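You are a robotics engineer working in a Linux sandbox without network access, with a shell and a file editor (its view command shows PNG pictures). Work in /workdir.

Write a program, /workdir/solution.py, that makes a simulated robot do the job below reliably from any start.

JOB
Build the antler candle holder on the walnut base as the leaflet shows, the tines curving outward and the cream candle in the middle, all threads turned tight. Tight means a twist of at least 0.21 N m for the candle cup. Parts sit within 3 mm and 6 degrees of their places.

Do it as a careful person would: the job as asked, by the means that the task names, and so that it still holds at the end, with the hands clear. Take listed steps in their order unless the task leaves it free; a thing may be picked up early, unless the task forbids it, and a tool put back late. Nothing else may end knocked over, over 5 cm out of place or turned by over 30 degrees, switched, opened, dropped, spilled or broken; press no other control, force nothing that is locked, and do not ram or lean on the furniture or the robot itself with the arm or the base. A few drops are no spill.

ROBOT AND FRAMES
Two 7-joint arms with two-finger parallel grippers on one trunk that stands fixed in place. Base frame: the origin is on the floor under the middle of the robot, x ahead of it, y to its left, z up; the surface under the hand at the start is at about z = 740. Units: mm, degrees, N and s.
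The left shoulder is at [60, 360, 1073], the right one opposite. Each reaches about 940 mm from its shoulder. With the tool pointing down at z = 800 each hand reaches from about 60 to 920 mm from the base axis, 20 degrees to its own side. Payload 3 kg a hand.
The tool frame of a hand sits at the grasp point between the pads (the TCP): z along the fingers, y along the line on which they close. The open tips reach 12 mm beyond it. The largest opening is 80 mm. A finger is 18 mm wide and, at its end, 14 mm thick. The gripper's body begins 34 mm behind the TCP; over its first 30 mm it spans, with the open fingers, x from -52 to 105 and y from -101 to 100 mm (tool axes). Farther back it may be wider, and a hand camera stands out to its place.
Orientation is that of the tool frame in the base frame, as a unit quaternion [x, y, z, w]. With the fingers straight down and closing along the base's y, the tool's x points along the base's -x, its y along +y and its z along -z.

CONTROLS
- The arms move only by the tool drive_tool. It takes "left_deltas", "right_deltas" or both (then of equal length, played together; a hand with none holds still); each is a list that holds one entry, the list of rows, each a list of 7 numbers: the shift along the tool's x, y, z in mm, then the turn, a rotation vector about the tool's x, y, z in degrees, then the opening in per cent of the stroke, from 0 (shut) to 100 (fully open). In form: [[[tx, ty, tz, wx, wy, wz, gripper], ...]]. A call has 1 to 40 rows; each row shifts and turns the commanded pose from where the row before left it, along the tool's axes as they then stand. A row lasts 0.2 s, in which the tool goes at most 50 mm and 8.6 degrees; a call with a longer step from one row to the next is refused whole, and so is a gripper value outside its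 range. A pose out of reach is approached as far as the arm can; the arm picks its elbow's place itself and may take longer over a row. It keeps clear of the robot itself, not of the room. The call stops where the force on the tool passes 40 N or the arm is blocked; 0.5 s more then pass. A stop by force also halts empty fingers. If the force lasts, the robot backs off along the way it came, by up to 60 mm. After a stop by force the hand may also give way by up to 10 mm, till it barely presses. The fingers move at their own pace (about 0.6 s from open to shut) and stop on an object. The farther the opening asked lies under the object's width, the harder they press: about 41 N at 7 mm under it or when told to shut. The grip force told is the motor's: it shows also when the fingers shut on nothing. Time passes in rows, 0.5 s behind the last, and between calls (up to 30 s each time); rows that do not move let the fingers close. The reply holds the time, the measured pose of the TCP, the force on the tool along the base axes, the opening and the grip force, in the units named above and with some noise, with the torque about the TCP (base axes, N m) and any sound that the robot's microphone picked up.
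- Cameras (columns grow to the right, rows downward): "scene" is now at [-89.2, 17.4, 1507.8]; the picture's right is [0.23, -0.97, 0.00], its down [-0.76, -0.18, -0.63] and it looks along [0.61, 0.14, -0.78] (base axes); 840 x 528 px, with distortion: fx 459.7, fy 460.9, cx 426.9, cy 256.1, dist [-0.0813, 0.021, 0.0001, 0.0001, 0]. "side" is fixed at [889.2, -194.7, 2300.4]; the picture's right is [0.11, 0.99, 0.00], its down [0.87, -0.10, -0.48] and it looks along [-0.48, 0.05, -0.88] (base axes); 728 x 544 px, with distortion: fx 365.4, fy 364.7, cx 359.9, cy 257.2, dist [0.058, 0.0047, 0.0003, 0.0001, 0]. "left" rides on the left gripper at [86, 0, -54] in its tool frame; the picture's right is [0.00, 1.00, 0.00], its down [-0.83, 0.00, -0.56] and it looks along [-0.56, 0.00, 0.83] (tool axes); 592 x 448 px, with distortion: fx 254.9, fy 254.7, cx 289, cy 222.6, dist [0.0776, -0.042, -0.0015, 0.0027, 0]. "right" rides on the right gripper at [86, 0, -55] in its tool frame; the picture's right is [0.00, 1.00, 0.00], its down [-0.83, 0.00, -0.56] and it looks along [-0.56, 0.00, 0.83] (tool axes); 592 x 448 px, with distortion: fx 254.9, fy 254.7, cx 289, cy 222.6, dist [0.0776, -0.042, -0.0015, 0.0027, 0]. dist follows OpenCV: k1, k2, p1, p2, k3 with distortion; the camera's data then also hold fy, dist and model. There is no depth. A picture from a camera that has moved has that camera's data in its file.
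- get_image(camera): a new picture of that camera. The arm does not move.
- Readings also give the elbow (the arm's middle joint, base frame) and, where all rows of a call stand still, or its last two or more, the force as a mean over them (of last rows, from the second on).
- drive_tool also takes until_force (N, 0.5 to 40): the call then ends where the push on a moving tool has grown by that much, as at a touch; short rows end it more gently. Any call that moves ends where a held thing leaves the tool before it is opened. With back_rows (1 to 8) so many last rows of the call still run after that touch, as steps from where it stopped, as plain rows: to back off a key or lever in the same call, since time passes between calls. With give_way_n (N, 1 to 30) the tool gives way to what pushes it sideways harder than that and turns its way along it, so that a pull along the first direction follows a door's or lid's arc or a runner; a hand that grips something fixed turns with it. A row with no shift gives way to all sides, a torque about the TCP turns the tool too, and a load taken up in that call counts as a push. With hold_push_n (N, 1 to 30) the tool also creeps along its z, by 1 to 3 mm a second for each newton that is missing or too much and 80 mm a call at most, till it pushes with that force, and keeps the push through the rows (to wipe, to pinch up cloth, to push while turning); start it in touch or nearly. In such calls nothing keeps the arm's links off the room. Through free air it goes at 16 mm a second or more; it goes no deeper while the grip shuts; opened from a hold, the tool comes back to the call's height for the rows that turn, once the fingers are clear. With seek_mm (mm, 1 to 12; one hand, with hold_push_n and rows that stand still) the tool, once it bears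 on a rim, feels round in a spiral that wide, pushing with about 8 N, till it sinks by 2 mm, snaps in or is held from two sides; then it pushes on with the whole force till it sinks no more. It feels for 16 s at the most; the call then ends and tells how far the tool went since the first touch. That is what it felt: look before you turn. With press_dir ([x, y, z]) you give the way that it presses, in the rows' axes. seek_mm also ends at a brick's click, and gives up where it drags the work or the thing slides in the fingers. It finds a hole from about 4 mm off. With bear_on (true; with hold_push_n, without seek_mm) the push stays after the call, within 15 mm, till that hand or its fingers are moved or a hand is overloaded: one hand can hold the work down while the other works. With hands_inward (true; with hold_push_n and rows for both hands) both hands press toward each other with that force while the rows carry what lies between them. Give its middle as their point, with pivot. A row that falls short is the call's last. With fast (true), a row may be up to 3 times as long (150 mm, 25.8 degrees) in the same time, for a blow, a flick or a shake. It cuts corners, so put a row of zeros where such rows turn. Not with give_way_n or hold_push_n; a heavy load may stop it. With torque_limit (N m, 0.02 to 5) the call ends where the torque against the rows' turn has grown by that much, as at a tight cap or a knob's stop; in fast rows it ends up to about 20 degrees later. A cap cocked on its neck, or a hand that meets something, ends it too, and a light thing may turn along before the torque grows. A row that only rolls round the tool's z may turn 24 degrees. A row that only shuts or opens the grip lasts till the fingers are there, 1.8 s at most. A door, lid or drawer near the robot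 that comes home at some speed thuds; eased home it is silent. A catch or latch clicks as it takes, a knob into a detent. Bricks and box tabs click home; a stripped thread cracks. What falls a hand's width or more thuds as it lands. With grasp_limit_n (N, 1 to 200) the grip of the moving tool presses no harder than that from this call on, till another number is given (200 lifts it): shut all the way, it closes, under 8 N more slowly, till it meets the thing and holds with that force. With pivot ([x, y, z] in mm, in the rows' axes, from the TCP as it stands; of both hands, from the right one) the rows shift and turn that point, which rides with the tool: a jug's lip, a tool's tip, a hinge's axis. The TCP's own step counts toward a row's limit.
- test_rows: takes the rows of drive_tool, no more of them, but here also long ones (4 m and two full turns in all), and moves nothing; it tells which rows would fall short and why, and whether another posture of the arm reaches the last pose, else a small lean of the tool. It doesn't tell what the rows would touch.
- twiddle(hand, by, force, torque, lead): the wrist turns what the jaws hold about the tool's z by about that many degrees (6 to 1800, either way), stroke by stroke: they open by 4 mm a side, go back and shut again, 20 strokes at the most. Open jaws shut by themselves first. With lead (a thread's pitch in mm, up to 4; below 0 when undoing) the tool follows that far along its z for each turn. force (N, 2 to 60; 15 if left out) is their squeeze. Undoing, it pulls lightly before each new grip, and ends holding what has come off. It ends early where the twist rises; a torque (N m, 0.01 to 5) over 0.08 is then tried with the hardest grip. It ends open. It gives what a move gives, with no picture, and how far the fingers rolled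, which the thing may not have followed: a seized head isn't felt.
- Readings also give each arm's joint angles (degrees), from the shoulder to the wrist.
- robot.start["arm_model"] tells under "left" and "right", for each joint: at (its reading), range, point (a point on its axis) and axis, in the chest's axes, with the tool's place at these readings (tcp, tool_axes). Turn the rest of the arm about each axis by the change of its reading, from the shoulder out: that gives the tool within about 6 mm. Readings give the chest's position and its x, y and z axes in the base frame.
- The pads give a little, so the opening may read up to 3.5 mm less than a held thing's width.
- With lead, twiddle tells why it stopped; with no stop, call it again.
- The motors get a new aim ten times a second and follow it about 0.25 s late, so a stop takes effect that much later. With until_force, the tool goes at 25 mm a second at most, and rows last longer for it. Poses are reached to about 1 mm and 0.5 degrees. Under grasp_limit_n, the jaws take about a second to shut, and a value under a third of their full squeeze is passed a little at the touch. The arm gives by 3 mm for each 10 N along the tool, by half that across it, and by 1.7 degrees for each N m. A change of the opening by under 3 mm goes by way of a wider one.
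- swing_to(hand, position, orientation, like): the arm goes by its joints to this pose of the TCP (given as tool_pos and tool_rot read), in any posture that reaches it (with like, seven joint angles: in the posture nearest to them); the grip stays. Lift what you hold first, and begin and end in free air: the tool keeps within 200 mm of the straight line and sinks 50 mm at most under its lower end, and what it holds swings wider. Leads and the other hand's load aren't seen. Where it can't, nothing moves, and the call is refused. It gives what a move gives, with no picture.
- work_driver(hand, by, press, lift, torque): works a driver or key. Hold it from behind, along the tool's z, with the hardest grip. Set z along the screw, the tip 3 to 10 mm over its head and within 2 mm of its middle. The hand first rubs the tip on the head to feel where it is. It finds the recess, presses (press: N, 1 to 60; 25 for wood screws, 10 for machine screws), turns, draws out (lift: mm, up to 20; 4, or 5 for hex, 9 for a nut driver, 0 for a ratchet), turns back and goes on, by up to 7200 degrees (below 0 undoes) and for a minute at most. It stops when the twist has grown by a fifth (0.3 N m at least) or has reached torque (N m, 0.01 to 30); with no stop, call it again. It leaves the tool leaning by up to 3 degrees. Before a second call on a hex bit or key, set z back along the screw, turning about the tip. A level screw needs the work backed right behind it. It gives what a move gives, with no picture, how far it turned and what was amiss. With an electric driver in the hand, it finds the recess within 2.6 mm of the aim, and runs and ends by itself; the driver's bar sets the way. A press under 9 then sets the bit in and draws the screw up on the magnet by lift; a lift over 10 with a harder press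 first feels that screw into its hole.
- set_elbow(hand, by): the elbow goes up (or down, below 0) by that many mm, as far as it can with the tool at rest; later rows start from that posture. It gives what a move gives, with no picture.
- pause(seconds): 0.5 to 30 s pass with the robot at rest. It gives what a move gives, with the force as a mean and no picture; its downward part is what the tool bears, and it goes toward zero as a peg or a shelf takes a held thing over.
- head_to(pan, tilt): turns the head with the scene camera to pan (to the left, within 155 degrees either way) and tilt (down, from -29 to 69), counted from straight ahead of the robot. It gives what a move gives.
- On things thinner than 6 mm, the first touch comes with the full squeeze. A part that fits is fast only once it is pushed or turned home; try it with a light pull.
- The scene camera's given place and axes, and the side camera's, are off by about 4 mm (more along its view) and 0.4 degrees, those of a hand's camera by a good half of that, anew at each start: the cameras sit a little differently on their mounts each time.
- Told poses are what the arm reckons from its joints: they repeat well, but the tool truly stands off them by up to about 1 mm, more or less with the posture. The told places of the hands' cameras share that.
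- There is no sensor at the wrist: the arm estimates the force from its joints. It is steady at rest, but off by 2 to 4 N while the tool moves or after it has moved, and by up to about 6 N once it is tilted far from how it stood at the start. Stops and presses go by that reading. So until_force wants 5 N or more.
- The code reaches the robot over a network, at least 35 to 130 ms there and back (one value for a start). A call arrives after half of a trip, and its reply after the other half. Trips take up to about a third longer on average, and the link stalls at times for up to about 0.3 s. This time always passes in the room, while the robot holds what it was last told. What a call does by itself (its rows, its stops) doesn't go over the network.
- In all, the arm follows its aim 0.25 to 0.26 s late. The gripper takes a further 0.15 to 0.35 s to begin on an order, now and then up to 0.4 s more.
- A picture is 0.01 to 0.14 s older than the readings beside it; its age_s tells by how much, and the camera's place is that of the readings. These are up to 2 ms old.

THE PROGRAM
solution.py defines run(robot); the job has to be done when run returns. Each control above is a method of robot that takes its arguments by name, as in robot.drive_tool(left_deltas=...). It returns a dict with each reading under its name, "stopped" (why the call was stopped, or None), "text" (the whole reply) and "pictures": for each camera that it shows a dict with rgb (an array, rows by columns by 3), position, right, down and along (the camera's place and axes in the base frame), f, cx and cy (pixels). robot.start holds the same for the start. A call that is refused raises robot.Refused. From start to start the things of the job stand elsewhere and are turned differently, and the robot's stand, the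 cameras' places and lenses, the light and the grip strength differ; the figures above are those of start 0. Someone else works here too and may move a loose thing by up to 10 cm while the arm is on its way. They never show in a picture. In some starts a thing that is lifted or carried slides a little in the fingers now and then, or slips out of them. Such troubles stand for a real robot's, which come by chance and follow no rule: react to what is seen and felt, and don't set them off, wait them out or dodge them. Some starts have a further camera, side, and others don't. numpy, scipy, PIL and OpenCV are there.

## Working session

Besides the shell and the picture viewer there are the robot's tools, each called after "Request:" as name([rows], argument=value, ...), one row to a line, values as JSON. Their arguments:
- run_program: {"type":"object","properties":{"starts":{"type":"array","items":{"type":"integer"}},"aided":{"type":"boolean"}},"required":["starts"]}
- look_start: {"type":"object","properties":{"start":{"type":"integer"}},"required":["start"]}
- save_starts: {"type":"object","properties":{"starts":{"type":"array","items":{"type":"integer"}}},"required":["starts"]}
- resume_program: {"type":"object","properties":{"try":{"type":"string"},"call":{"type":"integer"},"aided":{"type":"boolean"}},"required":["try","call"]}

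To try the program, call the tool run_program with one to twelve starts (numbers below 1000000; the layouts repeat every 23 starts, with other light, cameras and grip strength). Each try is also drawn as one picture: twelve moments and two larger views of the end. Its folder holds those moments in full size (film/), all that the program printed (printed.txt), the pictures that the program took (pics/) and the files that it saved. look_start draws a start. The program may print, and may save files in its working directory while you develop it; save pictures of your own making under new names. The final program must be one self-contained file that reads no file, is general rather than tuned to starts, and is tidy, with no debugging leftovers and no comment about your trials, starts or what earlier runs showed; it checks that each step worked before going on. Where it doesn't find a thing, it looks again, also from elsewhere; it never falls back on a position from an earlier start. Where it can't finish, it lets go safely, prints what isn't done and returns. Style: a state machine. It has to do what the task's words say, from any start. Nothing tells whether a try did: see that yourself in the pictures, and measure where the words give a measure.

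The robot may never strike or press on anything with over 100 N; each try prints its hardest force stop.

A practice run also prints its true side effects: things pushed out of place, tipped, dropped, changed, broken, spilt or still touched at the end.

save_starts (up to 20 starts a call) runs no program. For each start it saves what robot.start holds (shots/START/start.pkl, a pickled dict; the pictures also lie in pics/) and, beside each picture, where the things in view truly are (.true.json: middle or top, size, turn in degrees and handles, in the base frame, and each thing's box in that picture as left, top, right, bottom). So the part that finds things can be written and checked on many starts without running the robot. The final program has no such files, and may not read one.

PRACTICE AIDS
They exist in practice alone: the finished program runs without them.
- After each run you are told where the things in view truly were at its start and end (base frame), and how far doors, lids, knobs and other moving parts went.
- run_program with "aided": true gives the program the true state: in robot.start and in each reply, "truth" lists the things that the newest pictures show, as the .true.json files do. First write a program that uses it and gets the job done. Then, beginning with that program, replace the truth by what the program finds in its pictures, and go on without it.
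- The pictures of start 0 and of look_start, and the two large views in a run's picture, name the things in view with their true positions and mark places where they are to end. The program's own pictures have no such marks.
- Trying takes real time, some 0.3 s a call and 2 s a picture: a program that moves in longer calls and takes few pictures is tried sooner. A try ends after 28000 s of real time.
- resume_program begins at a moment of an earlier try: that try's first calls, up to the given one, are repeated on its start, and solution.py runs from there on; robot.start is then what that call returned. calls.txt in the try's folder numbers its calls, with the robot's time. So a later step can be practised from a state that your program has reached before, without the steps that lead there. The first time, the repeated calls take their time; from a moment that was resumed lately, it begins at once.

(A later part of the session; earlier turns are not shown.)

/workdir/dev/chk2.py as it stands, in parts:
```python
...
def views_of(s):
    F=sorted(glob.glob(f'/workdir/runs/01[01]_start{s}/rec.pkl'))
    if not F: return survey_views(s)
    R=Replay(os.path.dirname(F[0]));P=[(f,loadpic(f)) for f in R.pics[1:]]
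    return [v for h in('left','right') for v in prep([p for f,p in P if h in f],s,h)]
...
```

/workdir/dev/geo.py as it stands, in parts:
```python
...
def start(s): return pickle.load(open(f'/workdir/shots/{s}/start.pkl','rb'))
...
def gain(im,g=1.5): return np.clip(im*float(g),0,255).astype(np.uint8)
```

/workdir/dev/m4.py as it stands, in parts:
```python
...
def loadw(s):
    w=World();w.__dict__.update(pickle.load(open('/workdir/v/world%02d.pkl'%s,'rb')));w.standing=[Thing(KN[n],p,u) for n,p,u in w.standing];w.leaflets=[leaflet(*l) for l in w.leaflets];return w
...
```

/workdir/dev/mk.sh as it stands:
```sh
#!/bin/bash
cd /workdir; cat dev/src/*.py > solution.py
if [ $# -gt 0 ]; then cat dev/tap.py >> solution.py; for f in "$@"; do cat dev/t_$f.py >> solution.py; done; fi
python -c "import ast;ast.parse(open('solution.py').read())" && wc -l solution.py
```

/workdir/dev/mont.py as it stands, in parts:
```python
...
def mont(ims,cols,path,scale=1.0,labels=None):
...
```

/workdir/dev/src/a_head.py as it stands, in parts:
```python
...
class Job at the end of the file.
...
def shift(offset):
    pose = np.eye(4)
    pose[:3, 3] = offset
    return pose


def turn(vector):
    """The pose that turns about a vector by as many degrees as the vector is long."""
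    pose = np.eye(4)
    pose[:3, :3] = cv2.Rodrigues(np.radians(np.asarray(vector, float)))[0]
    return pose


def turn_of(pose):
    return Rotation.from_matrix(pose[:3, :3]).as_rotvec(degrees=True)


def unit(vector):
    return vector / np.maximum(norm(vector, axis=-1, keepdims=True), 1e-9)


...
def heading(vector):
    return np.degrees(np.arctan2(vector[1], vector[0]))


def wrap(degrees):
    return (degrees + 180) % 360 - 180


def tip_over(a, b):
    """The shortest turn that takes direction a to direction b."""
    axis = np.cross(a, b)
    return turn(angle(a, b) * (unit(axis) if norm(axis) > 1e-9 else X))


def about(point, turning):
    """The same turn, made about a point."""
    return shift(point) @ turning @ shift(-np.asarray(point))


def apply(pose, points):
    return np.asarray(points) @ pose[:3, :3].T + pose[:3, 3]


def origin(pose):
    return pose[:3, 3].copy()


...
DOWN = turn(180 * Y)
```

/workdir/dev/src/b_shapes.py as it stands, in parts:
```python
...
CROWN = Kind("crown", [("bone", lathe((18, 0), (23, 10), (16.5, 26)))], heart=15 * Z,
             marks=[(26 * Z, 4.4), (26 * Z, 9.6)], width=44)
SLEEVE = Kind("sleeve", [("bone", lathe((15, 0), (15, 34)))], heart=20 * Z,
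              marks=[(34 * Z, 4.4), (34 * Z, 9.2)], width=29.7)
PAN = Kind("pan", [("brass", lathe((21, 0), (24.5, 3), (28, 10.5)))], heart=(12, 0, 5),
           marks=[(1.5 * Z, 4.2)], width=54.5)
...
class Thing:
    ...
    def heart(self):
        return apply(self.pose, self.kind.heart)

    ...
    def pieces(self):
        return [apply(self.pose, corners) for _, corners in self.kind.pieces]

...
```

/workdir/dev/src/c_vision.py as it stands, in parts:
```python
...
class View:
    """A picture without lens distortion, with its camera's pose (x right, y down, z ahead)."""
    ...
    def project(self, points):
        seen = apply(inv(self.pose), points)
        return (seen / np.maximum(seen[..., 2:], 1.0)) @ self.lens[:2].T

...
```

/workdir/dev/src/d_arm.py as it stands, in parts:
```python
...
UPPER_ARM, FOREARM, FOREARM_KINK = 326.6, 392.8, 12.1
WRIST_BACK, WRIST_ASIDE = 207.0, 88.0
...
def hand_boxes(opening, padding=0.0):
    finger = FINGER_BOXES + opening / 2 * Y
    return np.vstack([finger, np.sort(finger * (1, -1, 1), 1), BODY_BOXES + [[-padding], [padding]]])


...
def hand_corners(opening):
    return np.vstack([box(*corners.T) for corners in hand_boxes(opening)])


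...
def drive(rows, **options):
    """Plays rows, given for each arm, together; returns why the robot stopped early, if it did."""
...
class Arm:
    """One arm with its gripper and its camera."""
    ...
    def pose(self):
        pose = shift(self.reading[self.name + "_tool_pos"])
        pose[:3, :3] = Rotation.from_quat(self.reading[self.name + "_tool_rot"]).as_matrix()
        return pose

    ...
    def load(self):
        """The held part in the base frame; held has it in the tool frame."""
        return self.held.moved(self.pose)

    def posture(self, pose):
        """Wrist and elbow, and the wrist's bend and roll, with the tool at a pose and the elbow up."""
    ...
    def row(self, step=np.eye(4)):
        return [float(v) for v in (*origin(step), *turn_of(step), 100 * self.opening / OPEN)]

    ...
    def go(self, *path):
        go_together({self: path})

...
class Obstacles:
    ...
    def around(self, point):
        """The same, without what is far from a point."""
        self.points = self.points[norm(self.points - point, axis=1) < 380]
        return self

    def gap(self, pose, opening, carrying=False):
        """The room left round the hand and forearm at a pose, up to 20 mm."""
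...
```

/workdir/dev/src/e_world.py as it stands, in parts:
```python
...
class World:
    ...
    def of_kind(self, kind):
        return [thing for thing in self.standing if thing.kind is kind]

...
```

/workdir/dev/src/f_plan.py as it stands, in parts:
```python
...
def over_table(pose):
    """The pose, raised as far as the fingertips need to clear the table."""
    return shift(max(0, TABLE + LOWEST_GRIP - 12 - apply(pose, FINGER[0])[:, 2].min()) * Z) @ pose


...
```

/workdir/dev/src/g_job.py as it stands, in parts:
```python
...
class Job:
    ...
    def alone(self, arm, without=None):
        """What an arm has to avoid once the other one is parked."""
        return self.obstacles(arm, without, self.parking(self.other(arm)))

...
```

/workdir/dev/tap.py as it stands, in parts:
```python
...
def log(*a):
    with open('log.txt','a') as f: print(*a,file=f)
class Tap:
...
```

```bash
cd /workdir/dev && cat > m7.py <<'EOF'
from m4 import *
class R0:
    def __init__(s,st):s.start=st
for s,k,xy in((1,PAN,(906,-179)),(15,PAN,(901,-147)),(17,SLEEVE,(900,-115)),(6,PAN,(826,-160))):
    j=Job(R0(start(s)));j.world=w=loadw(s);t=min(w.of_kind(k),key=lambda t:norm(t.heart[:2]-xy));a=j.right
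    print(s,k.name,origin(t.pose),[(l.kind.corners.min(0)[:2].tolist(),l.kind.corners.max(0)[1]) for l in w.leaflets])
    ob=j.alone(a,t).around(t.heart)
    for lean in(-28,-15,15,30,45):
        o=[]
        for yaw in range(-180,180,15):
            p=over_table(shift(origin(t.pose)+GRIP_HEIGHTS[k][0]*Z)@turn(yaw*Z)@DOWN@turn(lean*Y));wr,_,b,r=a.posture(p);st=norm(wr-a.shoulder)
            if st<735:o.append('%d:%.0f/%.0f%s'%(yaw,st,ob.gap(p,k.width+8),'' if -184<r<94 else 'r'))
        print(' ',lean,*o)
EOF
python m7.py
```

```text
1 pan [ 908.15 -179.71  739.9 ] [([825.0, -624.0], np.float64(-298.5)), ([825.0, -96.5], np.float64(331.5))]
  -28 -30:733/0 -15:722/0 0:716/0 15:715/0 30:718/0 45:726/0
  -15
  15
  30 -180:713/0 -165:712/0r -150:715/0r -135:723/0r 150:730/0 165:719/0
  45 -180:725/0 -165:725/0r -150:720/0 -135:713/0r -120:725/0r 150:719/0 165:712/0
15 pan [ 902.54 -147.13  740.03] [([825.0, -624.0], np.float64(-298.5)), ([817.5, -76.5], np.float64(349.0))]
  -28 -15:725/0 0:718/0 15:716/0 30:719/0 45:726/0
  -15
  15
  30 -180:716/0 -165:713/0 -150:716/0r -135:723/0r 150:734/0 165:722/0
  45 -180:723/0 -165:712/0r -150:721/0r -135:713/0r -120:723/0r 150:721/0 165:713/0
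17 sleeve [ 899.7  -115.42  740.01] [([872.5, -624.0], np.float64(-248.5)), ([872.5, -46.5], np.float64(379.0))]
  -28 -15:730/0 0:722/0 15:719/0 30:721/0 45:728/0
  -15
  15
  30 -180:719/0 -165:716/0 -150:718/0r -135:725/0r 165:727/0
  45 -180:718/0 -165:710/0 -150:720/0r -135:714/0r -120:724/0r 150:727/0 165:715/0
6 pan [ 827.27 -161.33  739.88] [([822.5, -624.0], np.float64(-248.5)), ([805.0, -104.0], np.float64(324.0))]
  -28 -75:722/0r -60:701/0r -45:682/0 -30:668/0 -15:657/0 0:649/0 15:643/0 30:649/0 45:658/0 60:668/0 75:683/0 90:702/0 105:724/0
  -15 -90:729/0r -75:716/0r -60:704/0 -45:692/0 -30:683/0 -15:675/0 0:671/0 15:669/0 30:671/0 45:676/0 60:683/0 75:693/0 90:704/0 105:717/0 120:729/0
  15 -180:671/0 -165:669/0 -150:671/0r -135:676/0r -120:683/0r -105:693/0r -90:704/0 -75:717/0 -60:729/0 90:729/0 105:716/0 120:704/0 135:692/0 150:683/0 165:675/0
  30 -180:649/0 -165:640/0 -150:649/0r -135:657/0r -120:667/0r -105:683/0 -90:702/0 -75:725/0 105:723/0 120:701/0 135:681/0 150:666/0 165:656/0
  45 -180:704/0 -165:717/0 -150:703/0 -135:664/0 -120:664/0 -105:680/0 -90:706/0 120:704/0 135:679/0 150:663/0 165:665/0
```

```bash
cd /workdir/dev && cat > why.py <<'EOF'
from m4 import *
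class R0:
    def __init__(s,st):s.start=st
def why(ob,p,op):
    c=apply(p,hand_corners(round(op)));wr,el,b,r=ob.arm.posture(p);fa=np.linspace(wr,el,6)[:4]
    own=apply(inv(p),ob.points);D=np.array([norm(own-own.clip(l,h),axis=1) for l,h in hand_boxes(op,2.)]);i,k=np.unravel_index(D.argmin(),D.shape)
    return 'st %.0f bend %.0f roll %.0f | z %.1f body %.0f wall %.0f fa %.0f %.0f box%d %.0f %s'%(norm(wr-ob.arm.shoulder),b,r,c[:,2].min()-740,c[-72:,2].min()-740,(ob.walls-c[:,:2]).min(),(ob.walls-fa[:,:2]).min()-70,norm(ob.tall-fa[:,None],axis=2).min(initial=99),i,D.min(),ob.points[k].round())
if __name__=='__main__':
  for s,k,xy,Y_ in((1,PAN,(906,-179),((0,-28),(30,-28),(180,30))),(6,PAN,(826,-160),((-90,15),(90,0),(60,-15),(180,30)))):
    j=Job(R0(start(s)));j.world=w=loadw(s);w.standing=[t for t in w.standing if t.kind not in(SLEEVE,CROWN)];t=min(w.of_kind(k),key=lambda t:norm(t.heart[:2]-xy));a=j.right
    ob=j.alone(a,t).around(t.heart)
    for yaw,lean in Y_: print(s,yaw,lean,why(ob,over_table(shift(origin(t.pose)+GRIP_HEIGHTS[k][0]*Z)@turn(yaw*Z)@DOWN@turn(lean*Y)),k.width+8))
  V=views_of(6);ims=[]
  for v in V[5:8]:
    im=gain(v.rgb,1.4)
    for l in w.leaflets:
        C=l.pieces[0]
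        for a,b in itertools.combinations(C,2):
            if (a!=b).sum()==1 or (a[1]==b[1] and a[2]==748 and a[0]<900 and b[2]>900 and b[0]<1020): cv2.line(im,*[tuple(v.project(q).round().astype(int).tolist()) for q in(a,b)],(0,255,255),1)
    ims.append(im[::-1,::-1])
  mont(ims,3,'../v/a.png')
EOF
python why.py
```

```text
1 0 -28 st 716 bend 32 roll 20 | z 1.5 body 10 wall 103 fa 227 50 box8 0 [857. -96. 803.]
1 30 -28 st 718 bend 35 roll -29 | z 1.5 body 10 wall 80 fa 221 36 box10 0 [ 889. -298.  828.]
1 180 30 st 713 bend 28 roll -158 | z 1.5 body 28 wall 62 fa 231 47 box8 0 [857. -96. 803.]
6 -90 15 st 704 bend 56 roll 92 | z 1.5 body 42 wall 103 fa 223 24 box10 0 [ 730. -208.  818.]
6 90 0 st 713 bend 62 roll -75 | z 1.5 body 48 wall 103 fa 220 41 box15 0 [ 752. -238.  858.]
6 60 -15 st 683 bend 41 roll -59 | z 1.5 body 34 wall 110 fa 249 12 box10 0 [ 870. -248.  828.]
6 180 30 st 649 bend 12 roll -133 | z 1.5 body 28 wall 141 fa 291 22 box7 0 [ 815. -104.  765.]
```

View /workdir/v/a.png

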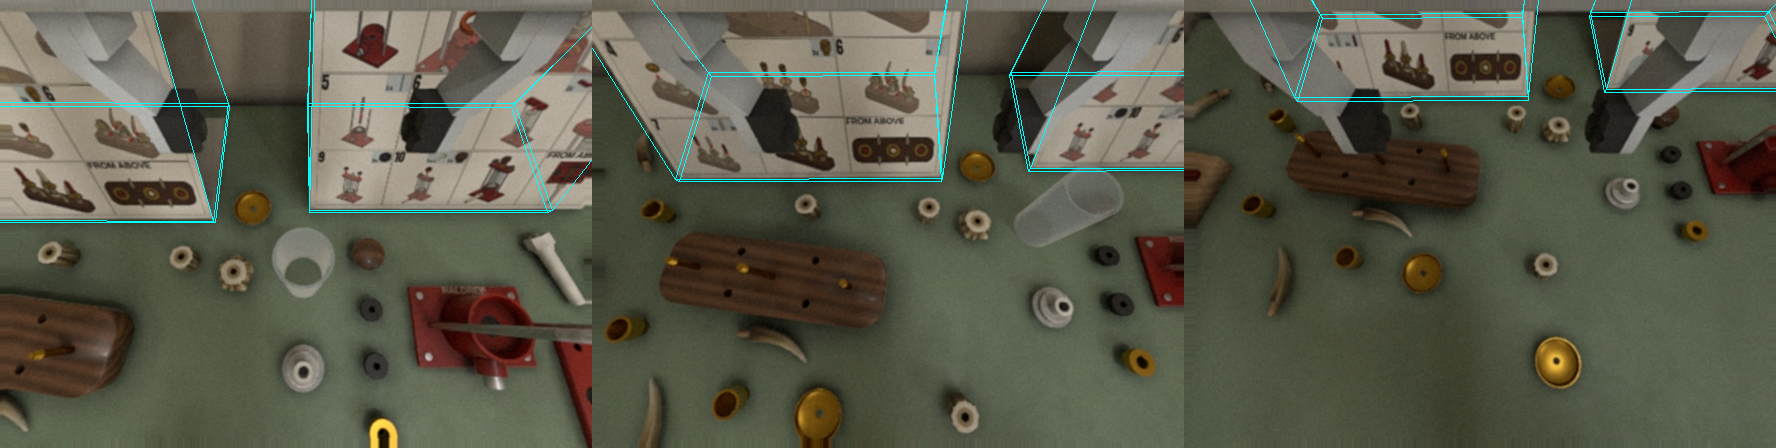

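```bash
cd /workdir && cat > dev/t_far.py <<'EOF'
def run(robot):
    robot=Tap(robot);j=Job(robot);k=robot.start['pictures']['scene']['f'];rng=np.random.default_rng(int(k*10));j.world.edge=540
    a=j.right;j.left.go(shift((300,420,1150))@DOWN);D=[]
    home=shift((560,-60,980))@turn(35*Z)@DOWN
    try:
      for i in range(36):
        d=rng.uniform(760,880);tilt=rng.uniform(15,58);az=rng.uniform(-45,45);spin=rng.choice([0,-90,70,-170,-170,0])+rng.uniform(-12,12)
        p=shift(a.shoulder*(1,1,0))@turn(38*Z)@shift((d,0,875))@turn(az*Z)@turn(-tilt*Y)@turn(-az*Z)@DOWN@turn(spin*Z)
        mid=home@turn(spin*Z);a.go(mid)
        P=[mid];sw=turn_of(tip_over(mid[:3,2],p[:3,2]))
        for s in np.linspace(0,1,13)[1:]: P.append(shift(s*(origin(p)-origin(mid)))@about(origin(mid),turn(s*sw))@mid)
        rows=[a.row(inv(x)@y) for x,y in zip(P,P[1:])]
        if i<3: log(robot._r.test_rows(right_deltas=[rows]))
        drive({a:rows});D.append((p,a.pose,dict(a.reading,pictures=None),(d,tilt,az,spin)));a.aim=a.pose
        if i==0: robot.get_image(camera='scene')
        q=a.pose;w=turn_of(inv(q)@mid);P=[shift(s*(origin(mid)-origin(q)))@q@turn(s*w) for s in np.linspace(0,1,11)]
        drive({a:[a.row(inv(x)@y) for x,y in zip(P,P[1:])]});a.aim=a.pose
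    finally: pickle.dump((robot.start,D),open('far.pkl','wb'))
EOF
dev/mk.sh far
```

```text
1581 solution.py
```

Request:
run_program(starts=[22,2], aided=true)

```text
start 22: the program ran to its end; ended at 352 s after 113 calls; force stops 0; side effects: none; picture: runs/012_start22/film.png
truly, at the start (base frame, mm): walnut base middle [612.0, 192.0, 797.0], turned -93.0 degrees; knobbly antler crown middle [815.0, -141.0, 753.0], turned -123.0 degrees; antler sleeve middle [551.0, -81.0, 757.0], turned -71.0 degrees; drip pan middle [637.0, -147.0, 745.0], turned -120.0 degrees; candle middle [659.0, 433.0, 783.0], turned 93.0 degrees; antler sleeve middle [661.0, -68.0, 757.0], turned -22.0 degrees; drip pan middle [452.0, 213.0, 745.0], turned 28.0 degrees; candle middle [590.0, 429.0, 783.0], turned 93.0 degrees; antler sleeve middle [441.0, 41.0, 757.0], turned 172.0 degrees; drip pan middle [420.0, -160.0, 745.0], turned -179.0 degrees; candle middle [729.0, 437.0, 783.0], turned 93.0 degrees; antler tine middle [515.0, 443.0, 746.0], turned 119.0 degrees; antler tine middle [382.0, 388.0, 746.0], turned 160.0 degrees; antler tine middle [774.0, 211.0, 746.0], turned -65.0 degrees; antler tine middle [857.0, 504.0, 746.0], turned 38.0 degrees; candle cup middle [726.0, 352.0, 756.0], turned -79.0 degrees
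truly, at the end (base frame, mm): walnut base middle [612.0, 192.0, 797.0], turned -93.0 degrees; knobbly antler crown middle [815.0, -141.0, 753.0], turned -123.0 degrees; antler sleeve middle [551.0, -81.0, 757.0], turned -71.0 degrees; drip pan middle [637.0, -147.0, 745.0], turned -120.0 degrees; candle middle [659.0, 433.0, 783.0], turned 93.0 degrees; antler sleeve middle [661.0, -68.0, 757.0], turned -22.0 degrees; drip pan middle [452.0, 213.0, 745.0], turned 28.0 degrees; candle middle [590.0, 429.0, 783.0], turned 93.0 degrees; antler sleeve middle [441.0, 41.0, 757.0], turned 172.0 degrees; drip pan middle [420.0, -160.0, 745.0], turned -179.0 degrees; candle middle [729.0, 437.0, 783.0], turned 93.0 degrees; antler tine middle [515.0, 443.0, 746.0], turned 119.0 degrees; antler tine middle [382.0, 388.0, 746.0], turned 160.0 degrees; antler tine middle [774.0, 211.0, 746.0], turned -65.0 degrees; antler tine middle [857.0, 504.0, 746.0], turned 38.0 degrees; candle cup middle [726.0, 352.0, 756.0], turned -79.0 degrees

start 2: the program ran to its end; ended at 304 s after 113 calls; force stops 0; side effects: none; picture: runs/012_start2/film.png
truly, at the start (base frame, mm): walnut base middle [472.0, 85.0, 797.0], turned -75.0 degrees; knobbly antler crown middle [703.0, -63.0, 753.0], turned 75.0 degrees; antler sleeve middle [507.0, -140.0, 757.0], turned -100.0 degrees; drip pan middle [761.0, -182.0, 745.0], turned -132.0 degrees; candle middle [669.0, 370.0, 783.0], turned 90.0 degrees; antler sleeve middle [617.0, 134.0, 757.0], turned 98.0 degrees; drip pan middle [495.0, -221.0, 745.0], turned -22.0 degrees; candle middle [599.0, 370.0, 783.0], turned 90.0 degrees; antler sleeve middle [721.0, 73.0, 757.0], turned -72.0 degrees; drip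 pan middle [617.0, -35.0, 745.0], turned -75.0 degrees; candle middle [739.0, 370.0, 783.0], turned 90.0 degrees; antler tine middle [474.0, 284.0, 746.0], turned 85.0 degrees; antler tine middle [478.0, 485.0, 746.0], turned 98.0 degrees; antler tine middle [777.0, 245.0, 746.0], turned 52.0 degrees; antler tine middle [645.0, 273.0, 746.0], turned -151.0 degrees; candle cup middle [834.0, 375.0, 756.0], turned -137.0 degrees
truly, at the end (base frame, mm): walnut base middle [472.0, 85.0, 797.0], turned -75.0 degrees; knobbly antler crown middle [703.0, -63.0, 753.0], turned 75.0 degrees; antler sleeve middle [507.0, -140.0, 757.0], turned -100.0 degrees; drip pan middle [761.0, -182.0, 745.0], turned -132.0 degrees; candle middle [669.0, 370.0, 783.0], turned 90.0 degrees; antler sleeve middle [617.0, 134.0, 757.0], turned 98.0 degrees; drip pan middle [495.0, -221.0, 745.0], turned -22.0 degrees; candle middle [599.0, 370.0, 783.0], turned 90.0 degrees; antler sleeve middle [721.0, 73.0, 757.0], turned -72.0 degrees; drip pan middle [617.0, -35.0, 745.0], turned -75.0 degrees; candle middle [739.0, 370.0, 783.0], turned 90.0 degrees; antler tine middle [474.0, 284.0, 746.0], turned 85.0 degrees; antler tine middle [478.0, 485.0, 746.0], turned 98.0 degrees; antler tine middle [777.0, 245.0, 746.0], turned 52.0 degrees; antler tine middle [645.0, 273.0, 746.0], turned -151.0 degrees; candle cup middle [834.0, 375.0, 756.0], turned -137.0 degrees
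```

```bash
cd /workdir/dev && grep -v "^[0-9]" ../runs/012_start2*/log.txt | cut -c1-420 | head -3; cat > m8.py <<'EOF'
from why import *
def chain(st,h,q):
    m=st['arm_model'][h];T=shift(st['chest position']);P=[];A=[]
    for i in range(7):
        P.append(apply(T,m['point'][i]));A.append(T[:3,:3]@m['axis'][i]);T=T@about(np.array(m['point'][i]),turn((q[i]-m['at'][i])*unit(np.array(m['axis'][i]))))
    return P,A
DD=[(st,*x) for s in(22,2) for st,D in[pickle.load(open(f'../runs/012_start{s}/far.pkl','rb'))] for x in D]
if __name__=='__main__':
  o=[]
  for st,p,got,r,par in DD:
    a=Arm(R0(st),'right');w,e,b,ro=a.posture(p);q=r['right_joint angles'];P,A=chain(st,'right',q);m=inv(p)@got
    o.append((round(par[3]/80),par[1],'%d %d %d %d|miss %.0f %.0f|st %.0f %.0f|b %.0f %.0f|r %.0f %.0f|q5 %.0f|dw %.0f de %.0f'%(*par,norm(origin(m)),norm(turn_of(m)),norm(w-a.shoulder),norm(P[5]-a.shoulder),b,q[5],ro,q[6],q[4],norm(w-P[5]),norm(e-P[3]))))
  print('\n'.join(x[2] for x in sorted(o)))
EOF
python m8.py
```

```text
../runs/012_start2/log.txt:{'stopped': None, 'text': 'every row is in reach', 'every row is in reach': '', 'truth': [{'name': 'walnut base', 'centre': [472.0, 85.0, 797.0], 'size': [290.0, 95.0, 113.0], 'yaw': -75.0, 'tilt': 0, 'foot_top_z': [740.0, 853.0]}, {'name': 'knobbly antler crown', 'centre': [703.0, -63.0, 753.0], 'size': [48.0, 46.0, 26.0], 'yaw': 75.0, 'tilt': 0, 'foot_top_z': [740.0, 766.0]}, {'name': 'an
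../runs/012_start2/log.txt:{'stopped': None, 'text': 'every row is in reach', 'every row is in reach': '', 'truth': [{'name': 'walnut base', 'centre': [472.0, 85.0, 797.0], 'size': [290.0, 95.0, 113.0], 'yaw': -75.0, 'tilt': 0, 'foot_top_z': [740.0, 853.0]}, {'name': 'knobbly antler crown', 'centre': [703.0, -63.0, 753.0], 'size': [48.0, 46.0, 26.0], 'yaw': 75.0, 'tilt': 0, 'foot_top_z': [740.0, 766.0]}, {'name': 'an
../runs/012_start2/log.txt:{'stopped': None, 'text': 'every row is in reach', 'every row is in reach': '', 'truth': [{'name': 'walnut base', 'centre': [472.0, 85.0, 797.0], 'size': [290.0, 95.0, 113.0], 'yaw': -75.0, 'tilt': 0, 'foot_top_z': [740.0, 853.0]}, {'name': 'knobbly antler crown', 'centre': [703.0, -63.0, 753.0], 'size': [48.0, 46.0, 26.0], 'yaw': 75.0, 'tilt': 0, 'foot_top_z': [740.0, 766.0]}, {'name': 'an
859 15 29 -166|miss 10 3|st 727 719|b 64 64|r -171 -163|q5 -13|dw 10 de 7
877 15 -20 -162|miss 29 3|st 742 719|b 62 66|r -159 -153|q5 -27|dw 28 de 8
776 16 -12 -180|miss 2 3|st 636 638|b 35 38|r -176 -162|q5 -27|dw 16 de 46
796 16 -8 -170|miss 1 3|st 655 660|b 37 42|r -168 -150|q5 -34|dw 21 de 63
852 18 3 -174|miss 1 3|st 704 707|b 46 50|r -176 -162|q5 -29|dw 16 de 38
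839 20 3 -174|miss 2 3|st 687 689|b 40 42|r -175 -163|q5 -19|dw 13 de 34
873 24 -39 -159|miss 10 3|st 727 719|b 58 61|r -149 -144|q5 -41|dw 11 de 2
836 25 42 -172|miss 1 3|st 692 692|b 45 44|r -191 -176|q5 -4|dw 19 de 46
761 27 1 -173|miss 2 3|st 591 595|b 14 16|r -176 -155|q5 -24|dw 27 de 47
804 28 30 -179|miss 1 3|st 646 646|b 29 28|r -205 -170|q5 -26|dw 48 de 108
858 34 19 -161|miss 2 3|st 681 680|b 25 24|r -183 -160|q5 -13|dw 31 de 60
861 36 -42 -162|miss 1 3|st 701 701|b 42 43|r -134 -131|q5 -42|dw 1 de 3
810 39 -36 -169|miss 1 3|st 648 650|b 29 34|r -123 -118|q5 -66|dw 5 de 26
838 41 33 -181|miss 2 3|st 668 658|b 28 19|r -225 -194|q5 1|dw 43 de 89
791 45 28 -159|miss 1 3|st 632 603|b 20 2|r 127 -175|q5 -1|dw 80 de 130
872 51 -33 -177|miss 1 3|st 692 692|b 29 29|r -120 -119|q5 -68|dw 3 de 1
777 52 -44 -159|miss 2 3|st 623 622|b 37 32|r -90 -89|q5 -75|dw 3 de 22
793 52 31 -175|miss 1 3|st 631 603|b 25 0|r 102 -189|q5 -12|dw 96 de 171
814 55 -1 -176|miss 4 3|st 696 633|b 9 -22|r 1 -116|q5 -40|dw 153 de 38
812 22 15 -98|miss 0 3|st 656 658|b 32 33|r -108 -90|q5 -16|dw 22 de 54
773 26 25 -80|miss 2 3|st 615 612|b 24 21|r -105 -84|q5 -0|dw 28 de 58
859 27 20 -90|miss 1 3|st 694 693|b 36 35|r -103 -90|q5 -5|dw 14 de 31
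826 32 26 -86|miss 1 3|st 659 656|b 26 24|r -113 -91|q5 -1|dw 29 de 59
804 33 34 -90|miss 2 3|st 644 637|b 28 22|r -126 -104|q5 9|dw 28 de 67
780 40 7 -83|miss 1 3|st 681 590|b 20 -3|r -206 -70|q5 -19|dw 161 de 90
768 46 16 -95|miss 1 3|st 653 573|b 14 -10|r -220 -99|q5 -8|dw 150 de 106
865 16 38 -5|miss 19 3|st 734 719|b 64 66|r -11 -4|q5 -8|dw 18 de 4
872 16 2 -7|miss 13 3|st 729 719|b 59 62|r -8 -4|q5 -11|dw 13 de 9
839 20 11 9|miss 2 3|st 685 685|b 38 39|r 4 12|q5 -4|dw 8 de 18
828 21 17 0|miss 1 3|st 675 676|b 37 37|r -9 3|q5 -8|dw 14 de 34
838 21 -35 1|miss 1 3|st 696 696|b 46 47|r 14 16|q5 -16|dw 2 de 3
837 22 20 -2|miss 2 3|st 682 683|b 37 38|r -12 -4|q5 2|dw 10 de 20
851 23 20 3|miss 3 3|st 694 693|b 40 39|r -6 2|q5 3|dw 6 de 15
859 24 16 0|miss 2 3|st 699 700|b 39 40|r -7 -0|q5 0|dw 5 de 13
784 26 -2 5|miss 0 3|st 616 620|b 19 21|r 8 24|q5 -24|dw 19 de 39
806 28 36 -8|miss 1 3|st 654 650|b 34 30|r -34 -11|q5 -5|dw 29 de 72
798 28 36 -10|miss 1 3|st 645 642|b 32 29|r -38 -23|q5 13|dw 17 de 42
792 30 35 11|miss 1 3|st 638 634|b 30 26|r -19 -5|q5 16|dw 17 de 42
844 33 -16 -5|miss 2 3|st 668 669|b 22 23|r 15 19|q5 -27|dw 2 de 5
847 33 -44 -3|miss 1 3|st 693 694|b 43 44|r 23 27|q5 -40|dw 2 de 6
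830 35 -37 -5|miss 2 3|st 668 666|b 33 30|r 28 24|q5 -28|dw 10 de 26
878 35 -6 3|miss 2 3|st 692 693|b 22 23|r 11 12|q5 -7|dw 2 de 3
774 38 -41 4|miss 1 3|st 622 618|b 31 25|r 53 48|q5 -42|dw 12 de 36
774 38 28 11|miss 2 3|st 614 598|b 20 11|r -43 -14|q5 20|dw 39 de 76
864 38 29 4|miss 2 3|st 689 686|b 29 25|r -27 -10|q5 12|dw 21 de 41
872 38 -3 6|miss 1 3|st 682 681|b 15 16|r 13 15|q5 -6|dw 2 de 3
839 40 -28 0|miss 2 3|st 666 662|b 24 21|r 42 39|q5 -38|dw 10 de 21
822 40 20 8|miss 1 3|st 649 635|b 16 9|r -40 -6|q5 10|dw 46 de 66
813 40 1 0|miss 1 3|st 647 622|b 8 2|r -52 9|q5 -8|dw 85 de 48
836 40 -24 11|miss 3 3|st 661 653|b 20 15|r 56 44|q5 -25|dw 24 de 44
760 40 -33 -10|miss 1 3|st 605 598|b 23 17|r 51 46|q5 -55|dw 11 de 36
860 42 -34 0|miss 1 3|st 687 684|b 31 27|r 40 34|q5 -31|dw 13 de 32
844 43 44 0|miss 1 3|st 682 677|b 38 30|r -44 -29|q5 25|dw 18 de 52
840 45 -41 6|miss 1 3|st 674 670|b 34 28|r 55 50|q5 -39|dw 12 de 40
812 45 -10 5|miss 2 3|st 700 621|b 20 -3|r 130 44|q5 -30|dw 125 de 71
788 48 -9 6|miss 2 3|st 685 591|b 15 -13|r -200 33|q5 -12|dw 159 de 68
846 50 12 -3|miss 1 3|st 715 647|b 21 -5|r -124 -5|q5 -11|dw 148 de 100
859 52 34 -3|miss 1 3|st 683 673|b 29 16|r -64 -43|q5 28|dw 28 de 73
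826 52 37 5|miss 2 3|st 659 645|b 31 14|r -63 -39|q5 32|dw 30 de 96
769 54 21 -4|miss 2 3|st 622 572|b 17 -15|r -117 -41|q5 13|dw 105 de 154
764 57 13 7|miss 2 3|st 623 566|b 13 -24|r -126 -18|q5 4|dw 138 de 136
870 15 0 58|miss 14 3|st 731 719|b 60 62|r 58 61|q5 -1|dw 13 de 2
879 18 -20 70|miss 20 3|st 735 719|b 59 63|r 74 77|q5 -11|dw 18 de 10
846 18 -11 65|miss 2 3|st 699 701|b 45 46|r 69 73|q5 -7|dw 2 de 4
802 19 -30 67|miss 2 3|st 662 663|b 40 41|r 79 85|q5 -21|dw 6 de 13
873 19 -17 79|miss 9 3|st 725 719|b 57 58|r 84 86|q5 -5|dw 7 de 5
798 21 0 60|miss 2 3|st 642 642|b 29 29|r 60 65|q5 -3|dw 2 de 6
872 27 -14 68|miss 1 3|st 704 705|b 37 38|r 76 78|q5 -8|dw 2 de 5
764 39 -7 69|miss 1 3|st 673 573|b 20 -4|r -165 82|q5 -6|dw 149 de 72
768 40 -27 64|miss 2 3|st 612 599|b 19 11|r 128 116|q5 -47|dw 23 de 47
827 44 16 61|miss 2 3|st 676 633|b 15 1|r -21 55|q5 -3|dw 105 de 89
826 55 23 59|miss 2 3|st 665 628|b 19 -6|r -37 23|q5 13|dw 85 de 128
```

```bash
cd /workdir/dev && cat > m9.py <<'EOF'
from m8 import *
from scipy.optimize import least_squares
def post(a,pose,k):
    axis=pose[:3,2];ahead=unit(origin(pose)-a.shoulder);side=unit(np.cross(Z,ahead))*-np.sign(a.shoulder[1])
    for _ in range(4):
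        up=np.cross(axis,unit(np.cross(Z,ahead)));c=ahead-(ahead@axis)*axis;u=c@up
        aside=c+(np.hypot(u,k[0])+k[1]-u)*up+k[2]*side;aside=unit(aside-(aside@axis)*axis)
        wrist=origin(pose)-WRIST_BACK*axis-WRIST_ASIDE*aside
        stretch,out=norm(wrist-a.shoulder),unit(wrist-a.shoulder)
        along=min(UPPER_ARM,(stretch**2+UPPER_ARM**2-FOREARM**2)/(2*stretch))
        elbow=a.shoulder+along*out+np.sqrt(max(UPPER_ARM**2-along**2,0))*unit(Z-out[2]*out)
        ahead=unit(wrist-elbow);ahead=unit(ahead-np.tan(np.radians(FOREARM_KINK))*unit(Z-ahead[2]*ahead))
    return wrist,-heading(-aside@pose[:3,:3])
a=Arm(R0(DD[0][0]),'right');W=[chain(st,'right',r['right_joint angles'])[0][5] for st,p,g,r,_ in DD]
f=lambda k:np.array([wrap(post(a,d[2],k)[1]-d[3]['right_joint angles'][6]) for d in DD])
for fix in(0,1):
    g=(lambda k:[k[0],0,k[2]]) if fix else (lambda k:k)
    k=g(least_squares(lambda k:f(g(k)),[.3,.1,0],loss='soft_l1',f_scale=5).x);print(np.array(k),'roll err',np.percentile(abs(f(k)),[50,90,100]),'wrist',np.percentile([norm(post(a,d[2],k)[0]-w) for d,w in zip(DD,W)],[50,90,100]))
ims=[]
for s,cam in((0,'side'),(0,'scene')):
  st=start(s);v=View(st['pictures'][cam])
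  for h in('left','right'):
    P,A=chain(st,h,st[h+'_joint angles']);arm=Arm(R0(st),h);ax=arm.pose[:3,2];top=origin(arm.pose)-207*ax;inw=A[5]*np.sign(A[5][1])*-np.sign(arm.shoulder[1]);c=v.project(P[5]);sc=v.lens[0,0]/apply(inv(v.pose),P[5])[2];k=190/(260*sc)
    M=np.array([[k,0,190-k*c[0]],[0,k,190-k*c[1]]]);im=gain(cv2.warpAffine(v.rgb,M,(380,380),flags=cv2.INTER_CUBIC),1.3)
    for q,r in[(P[5],52),(top,48),(top-35*ax,48),(P[5]+75*inw,52),(P[5]-100*A[4]+75*inw,45),(P[5]-220*A[4],60)]:
        cv2.circle(im,tuple((M@np.r_[v.project(q),1]).round().astype(int).tolist()),int(r*k*v.lens[0,0]/apply(inv(v.pose),q)[2]),(0,255,255),1)
    ims.append(im)
mont(ims,4,'../v/a.png')
EOF
python m9.py
```

```text
[-0.09  0.22  0.12] roll err [ 4.2  14.64 46.99] wrist [ 6.79 22.21 69.87]
[0.38 0.   0.11] roll err [ 4.56 11.87 46.63] wrist [ 7.27 17.85 69.37]
```

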